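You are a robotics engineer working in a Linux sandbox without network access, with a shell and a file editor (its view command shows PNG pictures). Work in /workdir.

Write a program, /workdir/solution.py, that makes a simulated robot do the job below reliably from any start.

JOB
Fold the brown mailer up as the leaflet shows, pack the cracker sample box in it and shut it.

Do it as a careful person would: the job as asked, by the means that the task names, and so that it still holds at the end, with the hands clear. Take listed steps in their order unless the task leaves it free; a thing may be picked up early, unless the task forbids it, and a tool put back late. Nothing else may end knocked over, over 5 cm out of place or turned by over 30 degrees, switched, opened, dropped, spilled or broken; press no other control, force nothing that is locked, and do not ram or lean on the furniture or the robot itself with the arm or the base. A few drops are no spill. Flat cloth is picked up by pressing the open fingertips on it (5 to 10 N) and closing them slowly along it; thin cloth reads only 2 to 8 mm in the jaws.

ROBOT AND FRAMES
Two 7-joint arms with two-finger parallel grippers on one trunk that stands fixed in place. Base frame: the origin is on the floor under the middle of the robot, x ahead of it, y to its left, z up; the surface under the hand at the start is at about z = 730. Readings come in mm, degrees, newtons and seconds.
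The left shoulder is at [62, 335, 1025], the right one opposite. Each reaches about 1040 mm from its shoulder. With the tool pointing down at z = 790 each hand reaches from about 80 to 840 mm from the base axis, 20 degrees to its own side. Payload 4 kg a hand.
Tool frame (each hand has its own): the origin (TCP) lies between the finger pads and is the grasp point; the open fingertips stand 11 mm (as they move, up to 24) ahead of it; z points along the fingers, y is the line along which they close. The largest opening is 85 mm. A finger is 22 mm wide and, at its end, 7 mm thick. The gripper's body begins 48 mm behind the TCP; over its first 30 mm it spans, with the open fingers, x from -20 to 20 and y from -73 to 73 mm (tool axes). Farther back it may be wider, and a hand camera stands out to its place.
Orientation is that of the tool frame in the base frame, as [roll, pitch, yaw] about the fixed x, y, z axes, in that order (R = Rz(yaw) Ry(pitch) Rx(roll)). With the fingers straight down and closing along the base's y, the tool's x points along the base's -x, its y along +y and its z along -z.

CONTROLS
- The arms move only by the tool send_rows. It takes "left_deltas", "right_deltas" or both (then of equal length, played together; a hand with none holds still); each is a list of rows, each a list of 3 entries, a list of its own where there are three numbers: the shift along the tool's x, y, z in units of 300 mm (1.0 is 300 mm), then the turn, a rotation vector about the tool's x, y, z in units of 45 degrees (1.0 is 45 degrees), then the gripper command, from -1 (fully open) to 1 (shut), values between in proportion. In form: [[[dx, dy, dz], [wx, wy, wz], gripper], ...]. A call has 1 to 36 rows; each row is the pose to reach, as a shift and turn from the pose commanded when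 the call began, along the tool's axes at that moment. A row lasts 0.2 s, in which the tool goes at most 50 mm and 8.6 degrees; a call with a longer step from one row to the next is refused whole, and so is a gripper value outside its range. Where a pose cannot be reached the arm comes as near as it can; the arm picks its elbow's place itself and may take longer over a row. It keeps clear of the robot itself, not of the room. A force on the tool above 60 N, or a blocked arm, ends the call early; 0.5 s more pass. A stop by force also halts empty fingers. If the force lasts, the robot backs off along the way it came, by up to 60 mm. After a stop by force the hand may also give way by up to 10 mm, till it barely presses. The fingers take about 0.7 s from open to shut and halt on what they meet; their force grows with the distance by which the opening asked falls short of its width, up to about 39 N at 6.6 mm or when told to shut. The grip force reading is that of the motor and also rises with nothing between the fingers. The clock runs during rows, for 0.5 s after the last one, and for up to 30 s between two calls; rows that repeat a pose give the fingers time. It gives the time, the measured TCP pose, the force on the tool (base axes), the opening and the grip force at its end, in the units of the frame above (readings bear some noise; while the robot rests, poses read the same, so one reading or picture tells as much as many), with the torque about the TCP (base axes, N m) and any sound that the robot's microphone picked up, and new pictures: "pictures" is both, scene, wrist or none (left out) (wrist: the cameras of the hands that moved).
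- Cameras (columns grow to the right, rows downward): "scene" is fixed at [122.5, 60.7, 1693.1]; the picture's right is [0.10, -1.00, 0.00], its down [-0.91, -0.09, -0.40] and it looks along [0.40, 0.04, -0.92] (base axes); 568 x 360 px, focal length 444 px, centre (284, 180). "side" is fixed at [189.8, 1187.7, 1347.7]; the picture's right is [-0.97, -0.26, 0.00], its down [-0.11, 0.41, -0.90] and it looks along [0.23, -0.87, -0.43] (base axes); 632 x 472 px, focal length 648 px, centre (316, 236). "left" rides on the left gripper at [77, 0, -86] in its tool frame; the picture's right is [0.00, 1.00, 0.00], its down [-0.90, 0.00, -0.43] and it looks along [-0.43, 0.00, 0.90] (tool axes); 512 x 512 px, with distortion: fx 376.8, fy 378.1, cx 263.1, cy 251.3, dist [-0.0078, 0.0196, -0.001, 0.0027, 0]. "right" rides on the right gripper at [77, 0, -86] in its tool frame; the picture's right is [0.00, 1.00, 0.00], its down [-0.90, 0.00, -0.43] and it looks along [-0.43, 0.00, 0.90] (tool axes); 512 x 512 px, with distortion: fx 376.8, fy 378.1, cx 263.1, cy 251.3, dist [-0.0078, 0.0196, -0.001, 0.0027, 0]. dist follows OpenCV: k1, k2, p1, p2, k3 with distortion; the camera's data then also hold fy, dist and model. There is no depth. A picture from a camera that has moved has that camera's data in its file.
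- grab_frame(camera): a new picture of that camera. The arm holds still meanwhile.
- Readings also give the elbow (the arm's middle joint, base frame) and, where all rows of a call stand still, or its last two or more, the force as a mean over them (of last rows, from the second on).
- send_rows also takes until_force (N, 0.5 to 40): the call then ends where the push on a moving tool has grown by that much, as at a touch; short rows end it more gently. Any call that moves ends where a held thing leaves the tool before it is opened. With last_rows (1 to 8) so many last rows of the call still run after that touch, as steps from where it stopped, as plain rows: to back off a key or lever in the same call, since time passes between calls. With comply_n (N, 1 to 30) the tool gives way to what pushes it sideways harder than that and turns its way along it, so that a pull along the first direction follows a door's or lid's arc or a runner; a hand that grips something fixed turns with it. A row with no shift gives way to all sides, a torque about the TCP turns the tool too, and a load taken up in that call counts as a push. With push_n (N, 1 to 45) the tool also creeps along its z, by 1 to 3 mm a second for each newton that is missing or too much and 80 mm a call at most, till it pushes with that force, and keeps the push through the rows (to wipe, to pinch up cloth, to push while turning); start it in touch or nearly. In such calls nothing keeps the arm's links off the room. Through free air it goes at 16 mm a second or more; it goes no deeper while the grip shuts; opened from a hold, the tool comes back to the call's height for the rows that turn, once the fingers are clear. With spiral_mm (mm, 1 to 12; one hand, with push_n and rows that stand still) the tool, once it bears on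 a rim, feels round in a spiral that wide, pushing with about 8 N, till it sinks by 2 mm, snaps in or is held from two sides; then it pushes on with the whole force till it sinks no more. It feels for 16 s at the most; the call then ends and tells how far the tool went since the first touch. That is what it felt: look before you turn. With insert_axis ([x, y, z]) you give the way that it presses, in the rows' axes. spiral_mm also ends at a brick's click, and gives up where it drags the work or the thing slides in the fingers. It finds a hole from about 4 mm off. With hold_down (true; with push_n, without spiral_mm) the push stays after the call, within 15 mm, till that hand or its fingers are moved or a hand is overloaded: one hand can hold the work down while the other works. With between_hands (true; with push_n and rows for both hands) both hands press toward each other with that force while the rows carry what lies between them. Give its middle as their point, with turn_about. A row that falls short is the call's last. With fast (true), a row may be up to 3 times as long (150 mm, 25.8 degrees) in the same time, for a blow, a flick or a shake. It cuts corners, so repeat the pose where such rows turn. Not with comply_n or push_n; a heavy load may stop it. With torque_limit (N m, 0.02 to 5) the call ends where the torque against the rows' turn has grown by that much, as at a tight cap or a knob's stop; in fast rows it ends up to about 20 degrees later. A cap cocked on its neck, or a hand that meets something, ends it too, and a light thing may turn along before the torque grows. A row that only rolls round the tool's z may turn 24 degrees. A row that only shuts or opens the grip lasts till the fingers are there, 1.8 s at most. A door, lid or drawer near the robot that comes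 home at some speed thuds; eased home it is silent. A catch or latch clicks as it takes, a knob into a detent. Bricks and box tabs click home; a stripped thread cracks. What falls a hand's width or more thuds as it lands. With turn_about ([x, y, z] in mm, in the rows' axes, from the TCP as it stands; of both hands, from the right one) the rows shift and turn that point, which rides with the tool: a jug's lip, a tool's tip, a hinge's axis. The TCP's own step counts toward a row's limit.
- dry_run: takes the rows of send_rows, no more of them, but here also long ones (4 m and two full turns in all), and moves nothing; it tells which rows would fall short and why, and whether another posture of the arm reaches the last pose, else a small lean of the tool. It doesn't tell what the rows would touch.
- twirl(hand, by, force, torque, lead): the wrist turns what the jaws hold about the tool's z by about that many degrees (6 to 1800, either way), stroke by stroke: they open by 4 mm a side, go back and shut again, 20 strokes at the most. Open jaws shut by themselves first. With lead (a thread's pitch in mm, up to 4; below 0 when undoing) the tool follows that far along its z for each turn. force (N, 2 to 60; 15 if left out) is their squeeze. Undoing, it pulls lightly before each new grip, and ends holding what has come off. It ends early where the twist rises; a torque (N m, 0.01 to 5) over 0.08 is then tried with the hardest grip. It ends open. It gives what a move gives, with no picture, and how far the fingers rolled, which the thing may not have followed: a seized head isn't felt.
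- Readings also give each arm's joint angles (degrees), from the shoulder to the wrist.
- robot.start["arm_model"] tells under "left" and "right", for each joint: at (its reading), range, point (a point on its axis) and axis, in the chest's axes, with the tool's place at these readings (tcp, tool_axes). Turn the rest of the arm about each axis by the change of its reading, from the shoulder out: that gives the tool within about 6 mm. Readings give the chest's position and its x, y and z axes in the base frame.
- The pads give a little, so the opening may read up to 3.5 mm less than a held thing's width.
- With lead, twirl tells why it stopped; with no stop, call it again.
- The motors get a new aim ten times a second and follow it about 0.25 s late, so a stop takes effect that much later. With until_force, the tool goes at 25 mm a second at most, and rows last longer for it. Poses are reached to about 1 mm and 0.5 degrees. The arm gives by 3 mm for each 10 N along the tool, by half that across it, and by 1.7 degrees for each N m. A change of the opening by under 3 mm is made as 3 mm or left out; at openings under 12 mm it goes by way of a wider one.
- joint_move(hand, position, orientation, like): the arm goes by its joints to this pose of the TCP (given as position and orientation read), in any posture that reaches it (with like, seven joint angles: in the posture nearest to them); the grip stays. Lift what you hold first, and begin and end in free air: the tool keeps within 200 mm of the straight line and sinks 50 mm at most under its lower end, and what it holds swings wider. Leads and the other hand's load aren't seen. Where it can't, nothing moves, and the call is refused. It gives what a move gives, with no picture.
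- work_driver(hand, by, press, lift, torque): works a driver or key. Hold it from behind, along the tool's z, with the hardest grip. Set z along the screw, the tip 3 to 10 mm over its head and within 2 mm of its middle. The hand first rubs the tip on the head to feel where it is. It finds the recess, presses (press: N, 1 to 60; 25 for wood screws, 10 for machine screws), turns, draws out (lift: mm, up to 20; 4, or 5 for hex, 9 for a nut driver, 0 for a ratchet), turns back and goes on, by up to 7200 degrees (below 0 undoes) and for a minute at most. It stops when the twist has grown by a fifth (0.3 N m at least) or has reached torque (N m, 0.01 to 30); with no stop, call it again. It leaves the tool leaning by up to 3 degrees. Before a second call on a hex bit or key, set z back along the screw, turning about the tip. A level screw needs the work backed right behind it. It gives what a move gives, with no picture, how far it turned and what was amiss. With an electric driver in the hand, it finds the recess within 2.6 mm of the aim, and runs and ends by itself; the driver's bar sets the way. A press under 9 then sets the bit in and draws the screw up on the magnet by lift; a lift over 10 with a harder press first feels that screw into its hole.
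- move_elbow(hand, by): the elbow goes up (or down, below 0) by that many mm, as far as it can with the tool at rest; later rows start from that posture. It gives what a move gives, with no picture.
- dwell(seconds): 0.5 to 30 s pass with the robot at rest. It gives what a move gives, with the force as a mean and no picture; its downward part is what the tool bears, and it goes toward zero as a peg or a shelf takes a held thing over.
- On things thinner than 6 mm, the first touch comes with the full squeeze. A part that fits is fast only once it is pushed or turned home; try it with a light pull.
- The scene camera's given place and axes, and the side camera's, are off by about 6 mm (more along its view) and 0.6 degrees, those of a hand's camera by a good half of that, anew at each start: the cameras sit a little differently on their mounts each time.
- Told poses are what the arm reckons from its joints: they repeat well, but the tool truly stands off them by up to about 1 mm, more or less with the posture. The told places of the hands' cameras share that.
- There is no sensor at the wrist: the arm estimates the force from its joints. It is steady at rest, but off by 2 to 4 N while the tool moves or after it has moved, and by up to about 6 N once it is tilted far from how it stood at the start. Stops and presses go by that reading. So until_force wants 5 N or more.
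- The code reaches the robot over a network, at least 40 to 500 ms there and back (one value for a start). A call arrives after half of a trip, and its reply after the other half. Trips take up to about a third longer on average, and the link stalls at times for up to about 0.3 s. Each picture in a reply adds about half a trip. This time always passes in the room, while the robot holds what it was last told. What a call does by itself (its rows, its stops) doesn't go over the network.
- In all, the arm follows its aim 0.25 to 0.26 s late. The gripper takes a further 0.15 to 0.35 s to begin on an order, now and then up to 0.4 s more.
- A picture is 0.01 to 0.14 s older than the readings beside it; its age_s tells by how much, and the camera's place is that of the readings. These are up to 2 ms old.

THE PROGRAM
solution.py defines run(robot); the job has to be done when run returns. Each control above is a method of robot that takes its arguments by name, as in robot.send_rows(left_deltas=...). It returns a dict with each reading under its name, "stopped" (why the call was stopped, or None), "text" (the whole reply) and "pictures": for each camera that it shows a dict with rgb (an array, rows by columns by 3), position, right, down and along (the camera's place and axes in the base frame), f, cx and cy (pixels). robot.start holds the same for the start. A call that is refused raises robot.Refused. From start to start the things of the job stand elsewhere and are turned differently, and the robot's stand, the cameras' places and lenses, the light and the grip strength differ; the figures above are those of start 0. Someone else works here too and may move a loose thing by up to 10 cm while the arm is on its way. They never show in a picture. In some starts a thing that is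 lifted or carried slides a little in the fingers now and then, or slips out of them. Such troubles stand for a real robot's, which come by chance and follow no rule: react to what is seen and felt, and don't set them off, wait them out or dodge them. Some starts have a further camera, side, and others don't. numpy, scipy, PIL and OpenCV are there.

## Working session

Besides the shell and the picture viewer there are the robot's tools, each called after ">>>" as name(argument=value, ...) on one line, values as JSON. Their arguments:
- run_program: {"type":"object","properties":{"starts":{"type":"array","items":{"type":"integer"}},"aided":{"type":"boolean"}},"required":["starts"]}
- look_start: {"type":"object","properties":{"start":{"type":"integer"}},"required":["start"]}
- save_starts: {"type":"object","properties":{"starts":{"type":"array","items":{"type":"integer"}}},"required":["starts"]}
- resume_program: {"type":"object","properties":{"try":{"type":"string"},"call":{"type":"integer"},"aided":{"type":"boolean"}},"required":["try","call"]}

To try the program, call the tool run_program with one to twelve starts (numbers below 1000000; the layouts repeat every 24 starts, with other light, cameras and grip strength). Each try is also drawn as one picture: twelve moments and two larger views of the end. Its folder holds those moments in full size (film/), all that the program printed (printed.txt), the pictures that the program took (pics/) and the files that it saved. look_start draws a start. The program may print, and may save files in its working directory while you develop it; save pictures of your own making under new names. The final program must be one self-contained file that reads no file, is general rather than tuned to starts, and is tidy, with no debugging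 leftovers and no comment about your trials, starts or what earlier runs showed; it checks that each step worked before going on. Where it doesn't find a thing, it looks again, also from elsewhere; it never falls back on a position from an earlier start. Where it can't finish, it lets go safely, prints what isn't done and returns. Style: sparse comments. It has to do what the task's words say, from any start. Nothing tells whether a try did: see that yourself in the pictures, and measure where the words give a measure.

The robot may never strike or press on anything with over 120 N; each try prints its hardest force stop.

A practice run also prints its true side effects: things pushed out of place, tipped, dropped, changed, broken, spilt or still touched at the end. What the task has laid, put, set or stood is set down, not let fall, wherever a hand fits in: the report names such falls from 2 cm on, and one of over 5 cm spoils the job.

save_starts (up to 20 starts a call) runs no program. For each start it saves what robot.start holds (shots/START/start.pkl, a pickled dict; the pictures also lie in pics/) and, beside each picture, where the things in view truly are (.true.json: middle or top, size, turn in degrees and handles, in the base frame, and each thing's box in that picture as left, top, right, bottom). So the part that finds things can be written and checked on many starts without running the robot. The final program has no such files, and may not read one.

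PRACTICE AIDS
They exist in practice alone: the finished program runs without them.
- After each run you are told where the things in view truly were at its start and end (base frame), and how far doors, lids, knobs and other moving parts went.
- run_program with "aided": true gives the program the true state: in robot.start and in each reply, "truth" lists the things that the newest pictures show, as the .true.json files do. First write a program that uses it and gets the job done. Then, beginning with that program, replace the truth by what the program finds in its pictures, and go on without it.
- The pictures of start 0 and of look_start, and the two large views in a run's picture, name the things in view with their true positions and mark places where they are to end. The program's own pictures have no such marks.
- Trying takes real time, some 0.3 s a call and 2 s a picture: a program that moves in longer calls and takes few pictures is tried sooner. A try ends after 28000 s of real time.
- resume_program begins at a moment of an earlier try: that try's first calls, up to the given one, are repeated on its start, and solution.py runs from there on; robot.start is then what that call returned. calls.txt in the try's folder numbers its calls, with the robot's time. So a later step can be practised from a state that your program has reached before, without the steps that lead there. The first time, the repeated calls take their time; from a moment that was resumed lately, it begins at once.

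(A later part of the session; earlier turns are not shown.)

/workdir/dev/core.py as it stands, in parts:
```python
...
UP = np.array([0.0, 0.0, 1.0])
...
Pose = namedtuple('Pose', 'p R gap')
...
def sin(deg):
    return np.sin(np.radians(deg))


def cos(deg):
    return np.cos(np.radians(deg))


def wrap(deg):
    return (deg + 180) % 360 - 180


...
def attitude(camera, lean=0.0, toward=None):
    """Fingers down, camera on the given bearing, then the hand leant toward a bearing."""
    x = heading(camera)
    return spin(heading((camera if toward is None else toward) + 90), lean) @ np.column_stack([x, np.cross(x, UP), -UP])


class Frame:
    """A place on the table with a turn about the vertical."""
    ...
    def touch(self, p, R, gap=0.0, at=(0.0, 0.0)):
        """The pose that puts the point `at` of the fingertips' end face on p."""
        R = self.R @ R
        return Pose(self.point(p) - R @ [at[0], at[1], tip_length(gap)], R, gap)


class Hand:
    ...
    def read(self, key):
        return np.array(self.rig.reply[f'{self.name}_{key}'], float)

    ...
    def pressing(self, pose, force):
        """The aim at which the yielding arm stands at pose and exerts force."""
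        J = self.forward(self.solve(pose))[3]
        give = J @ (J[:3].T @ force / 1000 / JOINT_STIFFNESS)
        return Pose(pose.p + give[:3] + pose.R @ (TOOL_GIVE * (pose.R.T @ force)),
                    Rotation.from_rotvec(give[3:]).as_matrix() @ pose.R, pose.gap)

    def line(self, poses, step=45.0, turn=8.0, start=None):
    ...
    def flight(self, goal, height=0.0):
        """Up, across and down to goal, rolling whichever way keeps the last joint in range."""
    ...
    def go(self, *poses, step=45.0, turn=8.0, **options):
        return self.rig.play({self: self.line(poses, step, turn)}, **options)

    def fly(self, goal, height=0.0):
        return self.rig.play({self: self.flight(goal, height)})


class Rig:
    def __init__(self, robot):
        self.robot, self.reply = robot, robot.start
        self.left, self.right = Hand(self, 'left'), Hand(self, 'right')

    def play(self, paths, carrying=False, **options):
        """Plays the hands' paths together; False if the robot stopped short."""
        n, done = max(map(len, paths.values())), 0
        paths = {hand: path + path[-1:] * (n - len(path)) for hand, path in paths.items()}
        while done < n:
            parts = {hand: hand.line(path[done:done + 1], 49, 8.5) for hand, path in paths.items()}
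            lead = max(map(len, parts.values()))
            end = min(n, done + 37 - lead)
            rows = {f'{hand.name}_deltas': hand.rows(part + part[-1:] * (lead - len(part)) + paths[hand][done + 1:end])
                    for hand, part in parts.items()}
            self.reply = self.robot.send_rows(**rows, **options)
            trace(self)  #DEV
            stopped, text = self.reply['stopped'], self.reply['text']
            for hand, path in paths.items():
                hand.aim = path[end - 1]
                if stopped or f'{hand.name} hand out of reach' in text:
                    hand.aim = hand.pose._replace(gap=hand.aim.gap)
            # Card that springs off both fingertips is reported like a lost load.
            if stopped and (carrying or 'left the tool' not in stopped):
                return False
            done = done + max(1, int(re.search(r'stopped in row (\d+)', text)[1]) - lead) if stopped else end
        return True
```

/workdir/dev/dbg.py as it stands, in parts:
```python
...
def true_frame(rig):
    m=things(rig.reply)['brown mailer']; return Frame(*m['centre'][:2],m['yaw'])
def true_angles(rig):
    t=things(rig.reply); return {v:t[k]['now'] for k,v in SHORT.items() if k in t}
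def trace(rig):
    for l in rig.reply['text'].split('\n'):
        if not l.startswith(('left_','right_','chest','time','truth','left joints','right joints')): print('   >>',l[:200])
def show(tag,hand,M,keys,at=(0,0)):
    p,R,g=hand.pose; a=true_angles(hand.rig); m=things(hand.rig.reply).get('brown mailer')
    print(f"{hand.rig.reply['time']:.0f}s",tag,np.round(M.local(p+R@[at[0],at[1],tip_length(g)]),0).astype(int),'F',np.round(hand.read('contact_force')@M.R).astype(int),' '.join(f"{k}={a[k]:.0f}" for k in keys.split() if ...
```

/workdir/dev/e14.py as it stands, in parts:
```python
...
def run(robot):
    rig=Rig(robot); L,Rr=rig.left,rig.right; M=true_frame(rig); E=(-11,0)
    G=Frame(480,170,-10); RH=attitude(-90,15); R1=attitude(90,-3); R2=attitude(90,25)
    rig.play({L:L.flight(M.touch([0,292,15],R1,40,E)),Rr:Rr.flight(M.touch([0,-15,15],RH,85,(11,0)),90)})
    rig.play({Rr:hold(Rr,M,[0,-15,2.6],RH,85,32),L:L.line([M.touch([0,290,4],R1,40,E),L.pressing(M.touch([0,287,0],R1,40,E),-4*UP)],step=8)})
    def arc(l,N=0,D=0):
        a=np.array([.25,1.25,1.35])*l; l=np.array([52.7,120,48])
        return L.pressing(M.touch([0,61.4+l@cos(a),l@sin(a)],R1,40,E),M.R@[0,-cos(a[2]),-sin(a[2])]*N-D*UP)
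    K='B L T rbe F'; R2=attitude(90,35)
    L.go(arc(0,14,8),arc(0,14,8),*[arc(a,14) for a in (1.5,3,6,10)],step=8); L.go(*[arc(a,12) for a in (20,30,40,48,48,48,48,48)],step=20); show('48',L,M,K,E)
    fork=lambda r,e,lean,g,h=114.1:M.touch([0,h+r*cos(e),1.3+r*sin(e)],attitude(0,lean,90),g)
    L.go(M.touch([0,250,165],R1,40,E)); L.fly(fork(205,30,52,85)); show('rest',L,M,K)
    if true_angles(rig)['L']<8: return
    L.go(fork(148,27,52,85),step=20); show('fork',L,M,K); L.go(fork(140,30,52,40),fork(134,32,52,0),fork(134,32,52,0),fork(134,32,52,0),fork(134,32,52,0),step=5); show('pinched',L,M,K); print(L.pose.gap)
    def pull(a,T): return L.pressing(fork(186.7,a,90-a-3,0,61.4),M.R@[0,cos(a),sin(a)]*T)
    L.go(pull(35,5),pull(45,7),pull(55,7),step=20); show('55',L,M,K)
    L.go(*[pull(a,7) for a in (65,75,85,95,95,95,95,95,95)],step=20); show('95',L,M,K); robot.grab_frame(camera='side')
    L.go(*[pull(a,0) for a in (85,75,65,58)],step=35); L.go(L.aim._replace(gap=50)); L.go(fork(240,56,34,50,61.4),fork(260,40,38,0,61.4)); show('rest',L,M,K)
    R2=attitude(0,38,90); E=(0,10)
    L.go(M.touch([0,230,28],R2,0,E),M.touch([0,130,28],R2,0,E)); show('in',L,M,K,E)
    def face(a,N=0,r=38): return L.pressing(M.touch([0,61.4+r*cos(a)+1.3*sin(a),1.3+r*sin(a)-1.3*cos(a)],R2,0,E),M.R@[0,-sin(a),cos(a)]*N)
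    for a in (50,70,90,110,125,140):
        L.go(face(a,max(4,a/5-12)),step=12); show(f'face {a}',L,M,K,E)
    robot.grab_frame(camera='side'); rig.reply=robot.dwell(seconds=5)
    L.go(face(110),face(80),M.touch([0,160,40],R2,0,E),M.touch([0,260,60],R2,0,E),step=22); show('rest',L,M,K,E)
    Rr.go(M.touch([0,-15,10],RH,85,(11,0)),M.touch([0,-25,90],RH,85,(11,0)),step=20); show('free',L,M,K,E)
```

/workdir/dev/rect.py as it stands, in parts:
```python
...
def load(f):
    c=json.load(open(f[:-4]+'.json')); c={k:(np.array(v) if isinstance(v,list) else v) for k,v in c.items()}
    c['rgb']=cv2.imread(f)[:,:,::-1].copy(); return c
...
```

View /workdir/v/a.png

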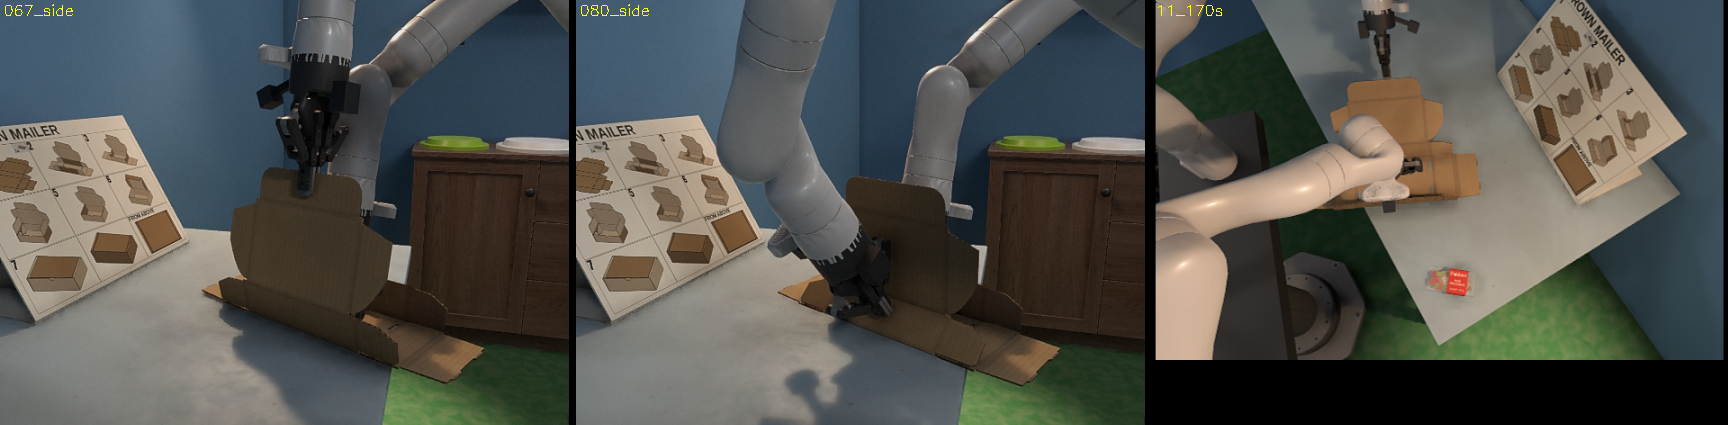

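```bash
cd /workdir; python3 - <<'E'
s=open('dev/core.py').read()
s=s.replace("Hand(self, 'right')\n","Hand(self, 'right')\n        restore(self)  #DEV\n")
open('dev/core.py','w').write(s)
s=open('dev/dbg.py').read()
s=s.replace("def trace(rig):\n","""import pickle,base64
LOG={}
def restore(rig):
    if SAVED:
        for h,a in zip((rig.left,rig.right),pickle.loads(base64.b64decode(SAVED))): h.aim=Pose(*a)
def trace(rig):
    LOG[rig.reply['time']]=(tuple(rig.left.aim),tuple(rig.right.aim)); pickle.dump(LOG,open('aims.pkl','wb'))
""")
open('dev/dbg.py','w').write(s)
E
cat > dev/mk.py <<'E'
import sys,pickle,base64,os
parts=[a for a in sys.argv[1:] if a.endswith('.py')]; rest=[a for a in sys.argv[1:] if not a.endswith('.py')]
saved=''
if rest:
    d='runs/'+rest[0]; t=[float(l.split()[1]) for l in open(d+'/calls.txt') if l.split()[0]==rest[1]][0]
    log=pickle.load(open(d+'/aims.pkl','rb')); k=max(x for x in log if x<=t+.45); print('aim from',k,'for',t)
    saved=base64.b64encode(pickle.dumps(log[k])).decode()
open('solution.py','w').write(''.join(open('dev/'+p).read() for p in ['core.py','dbg.py']+parts)+f'\nSAVED={saved!r}\n')
E
cat > dev/x.py <<'E'
def hold(hand,M,p,R,gap,force):
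    pose=M.touch(p,R,gap,(11,0))
    return hand.line([pose,hand.pressing(pose,-force*UP)],step=8)
def drag(hand,M,G,cam):
    R=attitude(cam)
    hand.fly(M.touch([0,-63,70],R,40),90); hand.go(M.touch([0,-63,16],R,40),step=20); hand.go(M.touch([0,-61.4,14],R,0)); hand.go(hand.aim,hand.aim)
    print('width',hand.pose.gap)
    n=int(max(np.linalg.norm(G.o-M.o)/20,abs(wrap(G.yaw-M.yaw))/6))+1
    hand.go(*[Frame(*(M.o+s*(G.o-M.o))[:2],M.yaw+s*wrap(G.yaw-M.yaw)).touch([0,-61.4,14],R,0) for s in np.arange(1,n+1)/n]); show('dragged',hand,G,'F')
    hand.go(hand.aim._replace(gap=40)); hand.go(G.touch([0,-63,75],R,40)); show('let go',hand,G,'F')
def ears(rig,W,H,M,s):
    out=0 if s>0 else 180; RH=attitude(180-out,25); R=attitude(out,25,out-30*s); c='r' if s>0 else 'l'; K=f'F B L {c}fe {c}be {c}w {c}o'
    def at(e,end,z=20,r=35): return M.touch([s*(95+r*cos(e)+15*sin(e)),end*(65-r*sin(e)+15*cos(e)),z],R,0)
    rig.play({W:W.flight(at(-20,-1,70),100)}); H.fly(M.touch([-s*20,0,15],RH,60,(11,0)),100)
    rig.play({H:hold(H,M,[-s*20,0,2.6],RH,60,25)})
    for end in (-1,1):
        if end>0: W.go(at(-20,1,20,80)); 
        W.go(at(-20,end),step=25); show('start',W,M,K)
        W.go(*[at(e,end) for e in (10,40,70)],step=25); show('70',W,M,K)
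        W.go(*[at(e,end) for e in (95,120,135,150)],step=25); show('150',W,M,K); rig.reply=rig.robot.dwell(seconds=2)
        W.go(at(120,end),at(90,end),at(60,end),M.touch([s*175,0,20],R,0)); show('rest',W,M,K)
    H.go(M.touch([-s*20,0,10],RH,60,(11,0)),M.touch([-s*20,0,90],RH,60,(11,0)),step=25)
E
python3 - <<'E'
s=open('/workdir/dev/e14.py').read()
s=s[s.index('def run'):]
s=s.replace("(50,70,90,110,125,140):","(50,70,90,110,125,140,153):").replace("max(4,a/5-12)","np.interp(a,[90,110,140,153],[4,10,17,26])").replace("[0,-15,","[0,-25,").replace("robot.grab_frame(camera='side')","0")
s+='''    G=Frame(500,170,-80); L.fly(G.touch([-330,0,200],attitude(180,25),0),200); M=true_frame(rig); drag(Rr,M,G,0); M=true_frame(rig)
    ears(rig,Rr,L,M,1); M=true_frame(rig); ears(rig,L,Rr,M,-1)
'''
open('/workdir/dev/e15.py','w').write(s)
E
python3 dev/mk.py x.py e15.py
```

```text
(no output)
```

>>> resume_program(try="023_start2", call=33, aided=true)

```text
start 2: the program ran to its end; ended at 246 s after 64 calls; force stops 0; side effects: none; picture: runs/027_start2/film.png
truly, at the start (base frame, mm): brown mailer middle [551.0, 104.0, 731.0], turned -44.0 degrees; cracker sample box middle [546.0, -108.0, 744.0], turned -24.0 degrees; brown mailer inside top [553.0, 106.0, 733.0], turned -44.0 degrees; brown mailer left lid wing middle [597.0, 304.0, 731.0], turned to 0.0 degrees (shut 90.0, open 0.0); brown mailer left back ear middle [524.0, 251.0, 731.0], turned to 0.0 degrees (shut 90.0, open 0.0); brown mailer lid middle [672.0, 229.0, 731.0], turned to -0.0 degrees (shut 90.0, open 0.0); brown mailer left outer wall middle [461.0, 191.0, 731.0], turned to 0.0 degrees (shut 90.0, open 0.0); brown mailer left wall top middle [440.0, 212.0,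 731.0], turned to 0.0 degrees (shut 90.0, open 0.0); brown mailer back wall middle [612.0, 167.0, 731.0], turned to -0.0 degrees (shut 90.0, open 0.0); brown mailer left inner wall middle [419.0, 232.0, 731.0], turned to 0.0 degrees (shut 90.0, open 0.0); brown mailer tuck flap middle [730.0, 288.0, 731.0], turned to -0.0 degrees (shut 90.0, open 0.0); brown mailer right front ear middle [578.0, -44.0, 731.0], turned to -0.0 degrees (shut 90.0, open 0.0); brown mailer left front ear middle [403.0, 127.0, 731.0], turned to -0.0 degrees (shut 90.0, open 0.0); brown mailer right lid wing middle [750.0, 156.0, 731.0], turned to 0.0 degrees (shut 90.0, open 0.0); brown mailer front wall middle [489.0, 41.0, 731.0], turned to 0.0 degrees (shut 90.0, open 0.0); brown mailer right inner wall middle [683.0, -25.0, 731.0], turned to 0.0 degrees (shut 90.0, open 0.0)
truly, at the end (base frame, mm): brown mailer middle [490.0, 169.0, 731.0], turned -81.0 degrees; cracker sample box middle [546.0, -108.0, 744.0], turned -24.0 degrees; brown mailer inside top [494.0, 170.0, 733.0], turned -81.0 degrees; brown mailer left inner wall middle [461.0, 351.0, 732.0], turned to -0.0 degrees (shut 90.0, open 0.0); brown mailer left wall top middle [466.0, 322.0, 732.0], turned to -0.0 degrees (shut 90.0, open 0.0); brown mailer left outer wall middle [470.0, 293.0, 732.0], turned to 0.0 degrees (shut 90.0, open 0.0); brown mailer left back ear middle [516.0, 279.0, 762.0], turned to 69.9 degrees (shut 90.0, open 0.0); brown mailer back wall middle [557.0, 180.0, 757.0], turned to 76.6 degrees (shut 90.0, open 0.0); brown mailer front wall middle [423.0, 159.0, 757.0], turned to 75.7 degrees (shut 90.0, open 0.0); brown mailer left front ear middle [433.0, 260.0, 763.0], turned to 83.6 degrees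 (shut 90.0, open 0.0); brown mailer lid middle [605.0, 188.0, 825.0], turned to -31.7 degrees (shut 90.0, open 0.0); brown mailer right front ear middle [464.0, 66.0, 763.0], turned to 82.9 degrees (shut 90.0, open 0.0); brown mailer right back ear middle [547.0, 75.0, 762.0], turned to 75.1 degrees (shut 90.0, open 0.0); brown mailer left lid wing middle [589.0, 293.0, 827.0], turned to 0.0 degrees (shut 90.0, open 0.0); brown mailer right lid wing middle [623.0, 83.0, 827.0], turned to 0.0 degrees (shut 90.0, open 0.0); brown mailer right outer wall middle [510.0, 46.0, 732.0], turned to 0.2 degrees (shut 90.0, open 0.0)
truly, parts that move: brown mailer left lid wing turns from 90 (shut) to 0 (open) degrees: 0 at the start, 0 to 0 on the way, 0 at the end; brown mailer left back ear turns from 90 (shut) to 0 (open) degrees: 0 at the start, -60.7 to 126 on the way, 69.9 at the end; brown mailer lid turns from 90 (shut) to 0 (open) degrees: -0 at the start, -66.6 to 52.8 on the way, -31.7 at the end; brown mailer left outer wall turns from 90 (shut) to 0 (open) degrees: 0 at the start, 0 to 0.1 on the way, 0 at the end; brown mailer left wall top turns from 90 (shut) to 0 (open) degrees: 0 at the start, 0 to 0 on the way, -0 at the end; brown mailer back wall turns from 90 (shut) to 0 (open) degrees: -0 at the start, -0 to 154.9 on the way, 76.6 at the end; brown mailer left inner wall turns from 90 (shut) to 0 (open) degrees: 0 at the start, 0 to 0 on the way, -0 at the end; brown mailer tuck flap turns from 90 (shut) to 0 (open) degrees: -0 at the start, -3.5 to 7 on the way, -1 at the end
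=70 L=25 T=-1 rbe=0 F=83 [ 0 -1  1] -10.0 0
154s face 90 [ 0 63 40] F [ 0  4 -4] B=85 L=25 T=-1 rbe=0 F=83 [ 0 -1  1] -10.0 0
155s face 110 [ 0 49 38] F [-1  8  2] B=104 L=11 T=-1 rbe=0 F=83 [ 0 -1  1] -10.0 0
156s face 125 [ 0 39 34] F [1 6 6] B=121 L=-16 T=-1 rbe=0 F=83 [ 0 -1  1] -10.0 0
157s face 140 [ 0 32 29] F [ 0 10 18] B=135 L=-38 T=-1 rbe=-1 F=83 [ 0 -1  1] -10.0 0
158s face 153 [ 0 29 26] F [-3 14 34] B=143 L=-51 T=-1 rbe=-16 F=83 [ 0 -1  1] -10.0 0
167s rest [  0 261  60] F [ 1 -1 -1] B=83 L=-31 T=-1 rbe=-27 F=83 [ 0 -1  1] -10.0 0
170s free [  0 261  60] F [ 2 -1 -1] B=83 L=-31 T=-1 rbe=-27 F=83 [-1 -2  1] -10.0 0
width 2.8
185s dragged [  0 -62  13] F [ 0 -1  0] F=90 [-1 -1  2] -80.0 0
187s let go [  0 -63  74] F [ 1 -1 -2] F=83 [-1 -1  1] -80.0 0
196s start [122 -91  19] F [1 0 0] F=83 B=81 L=-31 rfe=-0 rbe=-27 ro=0 [0 0 1] -80.0 0
197s 70 [122 -37  19] F [ 2 -3 -1] F=86 B=81 L=-31 rfe=63 rbe=-27 ro=0 [0 0 1] -80.0 0
198s 150 [ 72 -34  20] F [ 3  0 -3] F=77 B=81 L=-31 rfe=149 rbe=-27 ro=0 [0 0 1] -80.0 0
203s rest [174  -1  19] F [ 0  1 -2] F=76 B=81 L=-31 rfe=83 rbe=-27 rw=0 ro=0 [0 0 1] -80.0 0
206s start [135 102  21] F [13 13 -3] F=76 B=88 L=-31 rfe=83 rbe=-56 rw=0 ro=0 [-6 -7  1] -84.0 0
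208s 70 [121  37  19] F [ 2  0 -3] F=76 B=80 L=-31 rfe=83 rbe=41 rw=0 ro=0 [-19  -4   1] -84.0 0
209s 150 [72 35 19] F [ 5 -1 -2] F=76 B=79 L=-31 rfe=83 rbe=136 rw=0 ro=0 [-19  -4   1] -84.0 0
214s rest [174   0  20] F [ 1  0 -1] F=76 B=79 L=-31 rfe=83 rbe=75 rw=0 ro=0 [-19  -4   1] -84.0 0
   >> stopped in row 3 (left hand): the held thing left the tool; the commanded pose is now the measured one
224s start [-123  -91   20] F [ 1  2 -1] F=76 B=79 L=-31 lfe=-0 lbe=-27 lo=0 [0 0 1] -83.0 0
226s 70 [-122  -37   20] F [ 1 -1 -2] F=86 B=79 L=-31 lfe=62 lbe=-27 lo=0 [0 0 1] -83.0 0
228s 150 [-73 -35  20] F [-1  0  0] F=77 B=79 L=-31 lfe=149 lbe=-27 lo=0 [0 0 1] -83.0 0
232s rest [-175    0   20] F [ 1  0 -3] F=76 B=79 L=-31 lfe=84 lbe=-27 lw=0 lo=0 [0 0 1] -83.0 0
235s start [-132  100   22] F [-8 12 -3] F=76 B=87 L=-32 lfe=84 lbe=-61 lw=0 lo=0 [ 8 -9  1] -78.0 0
237s 70 [-121   37   21] F [ 2  2 -1] F=76 B=81 L=-32 lfe=84 lbe=42 lw=0 lo=0 [20 -3  1] -81.0 0
238s 150 [-72  34  20] F [-1  0 -3] F=76 B=77 L=-32 lfe=84 lbe=125 lw=0 lo=0 [20 -3  1] -81.0 0
243s rest [-175    0   20] F [ 2  1 -3] F=76 B=77 L=-32 lfe=84 lbe=70 lw=0 lo=0 [20 -3  1] -81.0 0
   >> stopped in row 4 (right hand): the held thing left the tool; the commanded pose is now the measured one
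```

```bash
cd /workdir; head -28 runs/027_start2/printed.txt | tail -17; ls runs/027_start2; tail -2 runs/027_start2/calls.txt
```

```text
154s face 90 [ 0 63 40] F [ 0  4 -4] B=85 L=25 T=-1 rbe=0 F=83 [ 0 -1  1] -10.0 0
155s face 110 [ 0 49 38] F [-1  8  2] B=104 L=11 T=-1 rbe=0 F=83 [ 0 -1  1] -10.0 0
156s face 125 [ 0 39 34] F [1 6 6] B=121 L=-16 T=-1 rbe=0 F=83 [ 0 -1  1] -10.0 0
157s face 140 [ 0 32 29] F [ 0 10 18] B=135 L=-38 T=-1 rbe=-1 F=83 [ 0 -1  1] -10.0 0
158s face 153 [ 0 29 26] F [-3 14 34] B=143 L=-51 T=-1 rbe=-16 F=83 [ 0 -1  1] -10.0 0
167s rest [  0 261  60] F [ 1 -1 -1] B=83 L=-31 T=-1 rbe=-27 F=83 [ 0 -1  1] -10.0 0
170s free [  0 261  60] F [ 2 -1 -1] B=83 L=-31 T=-1 rbe=-27 F=83 [-1 -2  1] -10.0 0
width 2.8
185s dragged [  0 -62  13] F [ 0 -1  0] F=90 [-1 -1  2] -80.0 0
187s let go [  0 -63  74] F [ 1 -1 -2] F=83 [-1 -1  1] -80.0 0
196s start [122 -91  19] F [1 0 0] F=83 B=81 L=-31 rfe=-0 rbe=-27 ro=0 [0 0 1] -80.0 0
197s 70 [122 -37  19] F [ 2 -3 -1] F=86 B=81 L=-31 rfe=63 rbe=-27 ro=0 [0 0 1] -80.0 0
198s 150 [ 72 -34  20] F [ 3  0 -3] F=77 B=81 L=-31 rfe=149 rbe=-27 ro=0 [0 0 1] -80.0 0
203s rest [174  -1  19] F [ 0  1 -2] F=76 B=81 L=-31 rfe=83 rbe=-27 rw=0 ro=0 [0 0 1] -80.0 0
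206s start [135 102  21] F [13 13 -3] F=76 B=88 L=-31 rfe=83 rbe=-56 rw=0 ro=0 [-6 -7  1] -84.0 0
208s 70 [121  37  19] F [ 2  0 -3] F=76 B=80 L=-31 rfe=83 rbe=41 rw=0 ro=0 [-19  -4   1] -84.0 0
209s 150 [72 35 19] F [ 5 -1 -2] F=76 B=79 L=-31 rfe=83 rbe=136 rw=0 ro=0 [-19  -4   1] -84.0 0
aims.pkl
calls.txt
film
film.png
printed.txt
solution.py
96 244.3 s send_rows
97 245.7 s send_rows
```

```bash
cd /workdir; cat >> dev/x.py <<'E'
def side_up(rig,W,H,M,s):
    out=0 if s>0 else 180; RH=attitude(180-out,25); c='r' if s>0 else 'l'; K=f'F B {c}fe {c}be {c}o {c}t {c}i'
    lean=lambda a:attitude(90,a,out)   # tool y = +x
    R1=lean(5); E=(0,s*22.5)
    W.fly(M.touch([s*222,0,15],R1,45,E),80); H.fly(M.touch([s*5,0,15],RH,60,(11,0)),100)
    rig.play({H:hold(H,M,[s*5,0,2.6],RH,60,28),W:W.line([M.touch([s*218,0,4],R1,45,E),W.pressing(M.touch([s*215,0,0],R1,45,E),-4*UP)],step=8)})
    def arc(a,N=0,D=0): return W.pressing(M.touch([s*(98.3+111.2*cos(a)),0,111.2*sin(a)],R1,45,E),M.R@[-s*cos(a),0,-sin(a)]*N-D*UP)
    W.go(arc(0,14,8),arc(0,14,8),*[arc(a,12) for a in (2,4,8,14)],step=8); show('14',W,M,K,E)
    W.go(*[arc(a,10) for a in (25,35,45,55,55,55)],step=15); show('55',W,M,K,E)
    A=lambda x,z,g,l=40:M.touch([s*x,0,z],lean(l),g,(0,-s*(g/2+3)))
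    W.go(M.touch([s*215,0,75],R1,45,E),A(222,16,0)); show('rest',W,M,K)
def side_over(rig,W,H,M,s):
    out=0 if s>0 else 180; RH=attitude(180-out,25); c='r' if s>0 else 'l'; K=f'F B {c}fe {c}be {c}o {c}t {c}i'
    lean=lambda a:attitude(90,a,out)
    A=lambda x,z,g,l=40:M.touch([s*x,0,z],lean(l),g,(0,-s*g/2))
    B=lambda x,z,g,l:M.touch([s*x,0,z],lean(l),g,(0,s*g/2))
    W.go(A(192,16,0),A(175,52,0),step=15); show('40',W,M,K)
    W.go(A(152,74,44),A(124,85,44),step=15); show('80',W,M,K)
    for p in ((100,82),(84,72),(68,61)): W.go(A(*p,44),step=10); show('curl',W,M,K)
    for l,z,g in ((27,33,44),(14,31,44),(0,27,44),(0,24,33),(0,20,22),(0,17,12),(0,17,0)):
        W.go(B(99.6-(5 if g==0 else 0),z,g,l),step=10,turn=5); W.go(W.aim); show(f'roll {l} {g} {W.pose.gap}',W,M,K)
    W.go(B(107,18,24,0),B(107,18,24,0),B(107,18,24,0),B(107,80,24,0),step=25); show('done',W,M,K)
    H.go(M.touch([s*5,0,10],RH,60,(11,0)),M.touch([s*5,0,90],RH,60,(11,0)),step=25)
E
cat > dev/e16.py <<'E'
def run(robot):
    rig=Rig(robot); L,Rr=rig.left,rig.right; M=true_frame(rig)
    side_up(rig,Rr,L,M,1)
    if true_angles(rig)['ro']>5: side_over(rig,Rr,L,M,1)
E
python3 dev/mk.py x.py e16.py 027_start2 97
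```

```text
aim from 245.7 for 245.7
```

>>> resume_program(try="027_start2", call=97, aided=true)

```text
start 2: the program ran to its end; ended at 264 s after 7 calls; force stops 0; side effects: mailer is still touched; picture: runs/028_start2/film.png
truly, at the start (base frame, mm): brown mailer middle [551.0, 104.0, 731.0], turned -44.0 degrees; cracker sample box middle [546.0, -108.0, 744.0], turned -24.0 degrees; brown mailer inside top [553.0, 106.0, 733.0], turned -44.0 degrees; brown mailer left lid wing middle [597.0, 304.0, 731.0], turned to 0.0 degrees (shut 90.0, open 0.0); brown mailer left back ear middle [524.0, 251.0, 731.0], turned to 0.0 degrees (shut 90.0, open 0.0); brown mailer lid middle [672.0, 229.0, 731.0], turned to -0.0 degrees (shut 90.0, open 0.0); brown mailer left outer wall middle [461.0, 191.0, 731.0], turned to 0.0 degrees (shut 90.0, open 0.0); brown mailer left wall top middle [440.0, 212.0, 731.0], turned to 0.0 degrees (shut 90.0, open 0.0); brown mailer back wall middle [612.0, 167.0, 731.0], turned to -0.0 degrees (shut 90.0, open 0.0); brown mailer left inner wall middle [419.0, 232.0, 731.0], turned to 0.0 degrees (shut 90.0, open 0.0); brown mailer tuck flap middle [730.0, 288.0, 731.0], turned to -0.0 degrees (shut 90.0, open 0.0); brown mailer right front ear middle [578.0, -44.0, 731.0], turned to -0.0 degrees (shut 90.0, open 0.0); brown mailer left front ear middle [403.0, 127.0, 731.0], turned to -0.0 degrees (shut 90.0, open 0.0); brown mailer right lid wing middle [750.0, 156.0, 731.0], turned to 0.0 degrees (shut 90.0, open 0.0); brown mailer front wall middle [489.0, 41.0, 731.0], turned to 0.0 degrees (shut 90.0, open 0.0); brown mailer right inner wall middle [683.0, -25.0, 731.0], turned to 0.0 degrees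 (shut 90.0, open 0.0)
truly, at the end (base frame, mm): brown mailer middle [490.0, 169.0, 731.0], turned -81.0 degrees; cracker sample box middle [545.0, -117.0, 744.0], turned -19.0 degrees; brown mailer inside top [494.0, 170.0, 733.0], turned -81.0 degrees; brown mailer right inner wall middle [519.0, -13.0, 732.0], turned to 0.1 degrees (shut 90.0, open 0.0); brown mailer back wall middle [557.0, 180.0, 757.0], turned to 76.6 degrees (shut 90.0, open 0.0); brown mailer front wall middle [423.0, 159.0, 757.0], turned to 75.7 degrees (shut 90.0, open 0.0); brown mailer right wall top middle [515.0, 16.0, 732.0], turned to -0.1 degrees (shut 90.0, open 0.0); brown mailer right front ear middle [465.0, 66.0, 763.0], turned to 82.9 degrees (shut 90.0, open 0.0); brown mailer right back ear middle [548.0, 75.0, 762.0], turned to 75.1 degrees (shut 90.0, open 0.0); brown mailer left front ear middle [434.0, 260.0, 763.0], turned to 83.6 degrees (shut 90.0, open 0.0); brown mailer right outer wall middle [510.0, 46.0, 732.0], turned to 0.0 degrees (shut 90.0, open 0.0); brown mailer left back ear middle [516.0, 279.0, 762.0], turned to 69.9 degrees (shut 90.0, open 0.0); brown mailer left outer wall middle [471.0, 293.0, 732.0], turned to 0.0 degrees (shut 90.0, open 0.0); brown mailer lid middle [605.0, 188.0, 825.0], turned to -31.7 degrees (shut 90.0, open 0.0); brown mailer left wall top middle [466.0, 322.0, 732.0], turned to -0.0 degrees (shut 90.0, open 0.0); brown mailer right lid wing middle [623.0, 83.0, 827.0], turned to 0.0 degrees (shut 90.0, open 0.0)
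truly, parts that move: brown mailer left lid wing turns from 90 (shut) to 0 (open) degrees: 0 at the start, 0 to 0 on the way, 0 at the end; brown mailer left back ear turns from 90 (shut) to 0 (open) degrees: 0 at the start, -60.7 to 126 on the way, 69.9 at the end; brown mailer lid turns from 90 (shut) to 0 (open) degrees: -0 at the start, -66.6 to 52.8 on the way, -31.7 at the end; brown mailer left outer wall turns from 90 (shut) to 0 (open) degrees: 0 at the start, 0 to 0.1 on the way, 0 at the end; brown mailer left wall top turns from 90 (shut) to 0 (open) degrees: 0 at the start, 0 to 0 on the way, -0 at the end; brown mailer back wall turns from 90 (shut) to 0 (open) degrees: -0 at the start, -0 to 154.9 on the way, 76.6 at the end; brown mailer left inner wall turns from 90 (shut) to 0 (open) degrees: 0 at the start, 0 to 0 on the way, -0 at the end; brown mailer tuck flap turns from 90 (shut) to 0 (open) degrees: -0 at the start, -3.5 to 7 on the way, -1 at the end
   >> stopped in row 1 (left hand): the held thing left the tool; the commanded pose is now the measured one
258s 14 [197  -1  26] F [ 2 -1 -3] F=76 B=77 rfe=83 rbe=75 ro=0 rt=-0 ri=0 [0 0 1] -81.0 0
261s 55 [158  -2  86] F [ 1 -1 -2] F=76 B=77 rfe=83 rbe=75 ro=0 rt=-0 ri=0 [0 0 1] -81.0 0
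264s rest [224   0  14] F [ 1  0 -1] F=76 B=77 rfe=83 rbe=75 ro=0 rt=-0 ri=0 [0 0 1] -81.0 0
```

```bash
cd /workdir; tail -8 runs/028_start2/calls.txt; python3 - <<'E'
s=open('/workdir/dev/x.py').read()
s=s.replace("    W.go(arc(0,14,8),arc(0,14,8),*[arc(a,12) for a in (2,4,8,14)],step=8); show('14',W,M,K,E)\n","""    show('down',W,M,K,E); show('holder',H,M,K); print(W.pose.gap)
    W.go(arc(0,14,8),arc(0,14,8),step=8,pictures='wrist'); show('push',W,M,K,E); print(W.pose.gap)
    for a in (2,4,8,14): W.go(arc(a,12),step=8); show(f'{a}',W,M,K,E)
""")
open('/workdir/dev/x.py','w').write(s)
E
python3 dev/mk.py x.py e16.py 027_start2 97
```

```text
97 245.7 s send_rows
98 249.3 s send_rows
99 252.1 s send_rows
100 254.3 s send_rows
101 255.7 s send_rows
102 258.3 s send_rows
103 261.1 s send_rows
104 264.0 s send_rows
aim from 245.7 for 245.7
```

>>> resume_program(try="027_start2", call=97, aided=true)

```text
start 2: the program ran to its end; ended at 267 s after 10 calls; force stops 0; side effects: mailer is still touched; picture: runs/029_start2/film.png
truly, at the start (base frame, mm): brown mailer middle [551.0, 104.0, 731.0], turned -44.0 degrees; cracker sample box middle [546.0, -108.0, 744.0], turned -24.0 degrees; brown mailer inside top [553.0, 106.0, 733.0], turned -44.0 degrees; brown mailer left lid wing middle [597.0, 304.0, 731.0], turned to 0.0 degrees (shut 90.0, open 0.0); brown mailer left back ear middle [524.0, 251.0, 731.0], turned to 0.0 degrees (shut 90.0, open 0.0); brown mailer lid middle [672.0, 229.0, 731.0], turned to -0.0 degrees (shut 90.0, open 0.0); brown mailer left outer wall middle [461.0, 191.0, 731.0], turned to 0.0 degrees (shut 90.0, open 0.0); brown mailer left wall top middle [440.0, 212.0, 731.0], turned to 0.0 degrees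 (shut 90.0, open 0.0); brown mailer back wall middle [612.0, 167.0, 731.0], turned to -0.0 degrees (shut 90.0, open 0.0); brown mailer left inner wall middle [419.0, 232.0, 731.0], turned to 0.0 degrees (shut 90.0, open 0.0); brown mailer tuck flap middle [730.0, 288.0, 731.0], turned to -0.0 degrees (shut 90.0, open 0.0); brown mailer right front ear middle [578.0, -44.0, 731.0], turned to -0.0 degrees (shut 90.0, open 0.0); brown mailer left front ear middle [403.0, 127.0, 731.0], turned to -0.0 degrees (shut 90.0, open 0.0); brown mailer right lid wing middle [750.0, 156.0, 731.0], turned to 0.0 degrees (shut 90.0, open 0.0); brown mailer front wall middle [489.0, 41.0, 731.0], turned to 0.0 degrees (shut 90.0, open 0.0); brown mailer right inner wall middle [683.0, -25.0, 731.0], turned to 0.0 degrees (shut 90.0, open 0.0)
truly, at the end (base frame, mm): brown mailer middle [490.0, 169.0, 731.0], turned -81.0 degrees; cracker sample box middle [546.0, -108.0, 744.0], turned -24.0 degrees; brown mailer inside top [494.0, 170.0, 733.0], turned -81.0 degrees; brown mailer front wall middle [423.0, 159.0, 757.0], turned to 75.7 degrees (shut 90.0, open 0.0); brown mailer back wall middle [557.0, 180.0, 757.0], turned to 76.6 degrees (shut 90.0, open 0.0); brown mailer right front ear middle [464.0, 66.0, 763.0], turned to 82.9 degrees (shut 90.0, open 0.0); brown mailer right back ear middle [547.0, 75.0, 762.0], turned to 75.1 degrees (shut 90.0, open 0.0); brown mailer right inner wall middle [519.0, -12.0, 732.0], turned to -0.0 degrees (shut 90.0, open 0.0); brown mailer left front ear middle [433.0, 260.0, 763.0], turned to 83.6 degrees (shut 90.0, open 0.0); brown mailer right outer wall middle [510.0, 46.0, 732.0], turned to 0.2 degrees (shut 90.0, open 0.0);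 brown mailer left back ear middle [516.0, 279.0, 762.0], turned to 69.9 degrees (shut 90.0, open 0.0); brown mailer right wall top middle [514.0, 17.0, 732.0], turned to -0.0 degrees (shut 90.0, open 0.0); brown mailer left outer wall middle [470.0, 293.0, 732.0], turned to 0.0 degrees (shut 90.0, open 0.0); brown mailer lid middle [605.0, 188.0, 825.0], turned to -31.7 degrees (shut 90.0, open 0.0); brown mailer left wall top middle [466.0, 322.0, 732.0], turned to -0.0 degrees (shut 90.0, open 0.0); brown mailer right lid wing middle [623.0, 83.0, 827.0], turned to 0.0 degrees (shut 90.0, open 0.0)
truly, parts that move: brown mailer left lid wing turns from 90 (shut) to 0 (open) degrees: 0 at the start, 0 to 0 on the way, 0 at the end; brown mailer left back ear turns from 90 (shut) to 0 (open) degrees: 0 at the start, 0 to 69.9 on the way, 69.9 at the end; brown mailer lid turns from 90 (shut) to 0 (open) degrees: -0 at the start, -31.7 to -0 on the way, -31.7 at the end; brown mailer left outer wall turns from 90 (shut) to 0 (open) degrees: 0 at the start, 0 to 0 on the way, 0 at the end; brown mailer left wall top turns from 90 (shut) to 0 (open) degrees: 0 at the start, 0 to 0 on the way, -0 at the end; brown mailer back wall turns from 90 (shut) to 0 (open) degrees: -0 at the start, -0 to 76.6 on the way, 76.6 at the end; brown mailer left inner wall turns from 90 (shut) to 0 (open) degrees: 0 at the start, 0 to 0 on the way, -0 at the end; brown mailer tuck flap turns from 90 (shut) to 0 (open) degrees: -0 at the start, -0 to -0 on the way, -0 at the end
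254s down [216   0  52] F [ 1 -1  0] F=76 B=77 rfe=83 rbe=75 ro=0 rt=-0 ri=-0 [0 0 1] -81.0 0
254s holder [16  0  7] F [ 2  0 24] F=76 B=77 rfe=83 rbe=75 ro=0 rt=-0 ri=-0 [0 0 1] -81.0 0
45.6
256s push [201   0  52] F [ 1 -1 -3] F=76 B=77 rfe=83 rbe=75 ro=0 rt=-0 ri=-0 [0 0 1] -81.0 0
45.6
258s 2 [201   1  59] F [-1 -1 -3] F=76 B=77 rfe=83 rbe=75 ro=0 rt=-0 ri=-0 [0 0 1] -81.0 0
259s 4 [201   1  63] F [ 0  0 -2] F=76 B=77 rfe=83 rbe=75 ro=0 rt=-0 ri=-0 [0 0 1] -81.0 0
260s 8 [200   0  70] F [ 1  0 -2] F=76 B=77 rfe=83 rbe=75 ro=0 rt=-0 ri=-0 [0 0 1] -81.0 0
262s 14 [198   1  82] F [ 1 -1 -2] F=76 B=77 rfe=83 rbe=75 ro=0 rt=-0 ri=-0 [0 0 1] -81.0 0
264s 55 [159  -1 142] F [ 2  0 -1] F=76 B=77 rfe=83 rbe=75 ro=0 rt=-0 ri=-0 [0 0 1] -81.0 0
267s rest [225   1  69] F [ 2 -1 -1] F=76 B=77 rfe=83 rbe=75 ro=0 rt=-0 ri=-0 [0 0 1] -81.0 0
```

```bash
cd /workdir; python3 - <<'E'
s=open('dev/core.py').read()
s=s.replace("            trace(self)  #DEV\n","")
s=s.replace("            # Card that springs","            trace(self)  #DEV\n            # Card that springs")
open('dev/core.py','w').write(s)
s=open('/workdir/dev/x.py').read()
s=s.replace(",pictures='wrist'","").replace("; print(W.pose.gap)","").replace("    show('down',W,M,K,E); show('holder',H,M,K)\n","")
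open('/workdir/dev/x.py','w').write(s)
E
python3 dev/mk.py x.py e16.py
```

```text
(no output)
```

>>> resume_program(try="027_start2", call=97, aided=true)

```text
start 2: the program ran to its end; ended at 265 s after 10 calls; force stops 0; side effects: mailer is still touched; sample box is still touched; picture: runs/030_start2/film.png
truly, at the start (base frame, mm): brown mailer middle [551.0, 104.0, 731.0], turned -44.0 degrees; cracker sample box middle [546.0, -108.0, 744.0], turned -24.0 degrees; brown mailer inside top [553.0, 106.0, 733.0], turned -44.0 degrees; brown mailer left lid wing middle [597.0, 304.0, 731.0], turned to 0.0 degrees (shut 90.0, open 0.0); brown mailer left back ear middle [524.0, 251.0, 731.0], turned to 0.0 degrees (shut 90.0, open 0.0); brown mailer lid middle [672.0, 229.0, 731.0], turned to -0.0 degrees (shut 90.0, open 0.0); brown mailer left outer wall middle [461.0, 191.0, 731.0], turned to 0.0 degrees (shut 90.0, open 0.0); brown mailer left wall top middle [440.0, 212.0, 731.0], turned to 0.0 degrees (shut 90.0, open 0.0); brown mailer back wall middle [612.0, 167.0, 731.0], turned to -0.0 degrees (shut 90.0, open 0.0); brown mailer left inner wall middle [419.0, 232.0, 731.0], turned to 0.0 degrees (shut 90.0, open 0.0); brown mailer tuck flap middle [730.0, 288.0, 731.0], turned to -0.0 degrees (shut 90.0, open 0.0); brown mailer right front ear middle [578.0, -44.0, 731.0], turned to -0.0 degrees (shut 90.0, open 0.0); brown mailer left front ear middle [403.0, 127.0, 731.0], turned to -0.0 degrees (shut 90.0, open 0.0); brown mailer right lid wing middle [750.0, 156.0, 731.0], turned to 0.0 degrees (shut 90.0, open 0.0); brown mailer front wall middle [489.0, 41.0, 731.0], turned to 0.0 degrees (shut 90.0,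 open 0.0); brown mailer right inner wall middle [683.0, -25.0, 731.0], turned to 0.0 degrees (shut 90.0, open 0.0)
truly, at the end (base frame, mm): brown mailer middle [490.0, 170.0, 731.0], turned -81.0 degrees; cracker sample box middle [544.0, -118.0, 744.0], turned -20.0 degrees; brown mailer inside top [494.0, 170.0, 733.0], turned -81.0 degrees; brown mailer right inner wall middle [519.0, -12.0, 732.0], turned to -0.7 degrees (shut 90.0, open 0.0); brown mailer front wall middle [423.0, 159.0, 757.0], turned to 75.7 degrees (shut 90.0, open 0.0); brown mailer back wall middle [557.0, 180.0, 757.0], turned to 76.6 degrees (shut 90.0, open 0.0); brown mailer right wall top middle [514.0, 17.0, 732.0], turned to -0.9 degrees (shut 90.0, open 0.0); brown mailer right front ear middle [464.0, 66.0, 763.0], turned to 82.9 degrees (shut 90.0, open 0.0); brown mailer right back ear middle [547.0, 75.0, 762.0], turned to 75.1 degrees (shut 90.0, open 0.0); brown mailer left front ear middle [433.0, 260.0, 763.0], turned to 83.6 degrees (shut 90.0, open 0.0); brown mailer right outer wall middle [510.0, 46.0, 732.0], turned to 1.0 degrees (shut 90.0, open 0.0); brown mailer left back ear middle [516.0, 279.0, 762.0], turned to 69.9 degrees (shut 90.0, open 0.0); brown mailer left outer wall middle [470.0, 293.0, 732.0], turned to 0.0 degrees (shut 90.0, open 0.0); brown mailer lid middle [605.0, 188.0, 825.0], turned to -31.7 degrees (shut 90.0, open 0.0); brown mailer left wall top middle [466.0, 322.0, 732.0], turned to -0.0 degrees (shut 90.0, open 0.0); brown mailer right lid wing middle [623.0, 83.0, 827.0], turned to 0.0 degrees (shut 90.0, open 0.0)
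truly, parts that move: brown mailer left lid wing turns from 90 (shut) to 0 (open) degrees: 0 at the start, 0 to 0 on the way, 0 at the end; brown mailer left back ear turns from 90 (shut) to 0 (open) degrees: 0 at the start, 0 to 69.9 on the way, 69.9 at the end; brown mailer lid turns from 90 (shut) to 0 (open) degrees: -0 at the start, -31.7 to -0 on the way, -31.7 at the end; brown mailer left outer wall turns from 90 (shut) to 0 (open) degrees: 0 at the start, 0 to 0 on the way, 0 at the end; brown mailer left wall top turns from 90 (shut) to 0 (open) degrees: 0 at the start, 0 to 0 on the way, -0 at the end; brown mailer back wall turns from 90 (shut) to 0 (open) degrees: -0 at the start, -0 to 76.6 on the way, 76.6 at the end; brown mailer left inner wall turns from 90 (shut) to 0 (open) degrees: 0 at the start, 0 to 0 on the way, -0 at the end; brown mailer tuck flap turns from 90 (shut) to 0 (open) degrees: -0 at the start, -0 to -0 on the way, -0 at the end
256s push [208   0  -1] F [11 -1  5] F=76 B=77 rfe=83 rbe=75 ro=0 rt=-0 ri=-0 [0 0 1] -81.0 0
257s 2 [208   0   2] F [12 -2 -2] F=76 B=77 rfe=83 rbe=75 ro=0 rt=1 ri=1 [0 0 1] -81.0 0
258s 4 [208   0   6] F [ 8 -1 -2] F=76 B=77 rfe=83 rbe=75 ro=1 rt=3 ri=3 [0 0 1] -81.0 0
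259s 8 [206   0  14] F [10 -1 -2] F=76 B=77 rfe=83 rbe=75 ro=2 rt=6 ri=6 [0 0 1] -81.0 0
260s 14 [203   0  25] F [ 8  0 -2] F=76 B=77 rfe=83 rbe=75 ro=5 rt=10 ri=9 [0 0 1] -81.0 0
263s 55 [160  -2  85] F [ 0 -1 -2] F=76 B=77 rfe=83 rbe=75 ro=1 rt=-1 ri=-1 [0 0 1] -81.0 0
265s rest [225   0  14] F [-1 -1 -2] F=76 B=77 rfe=83 rbe=75 ro=1 rt=-1 ri=-1 [-1  0  1] -81.0 0
```

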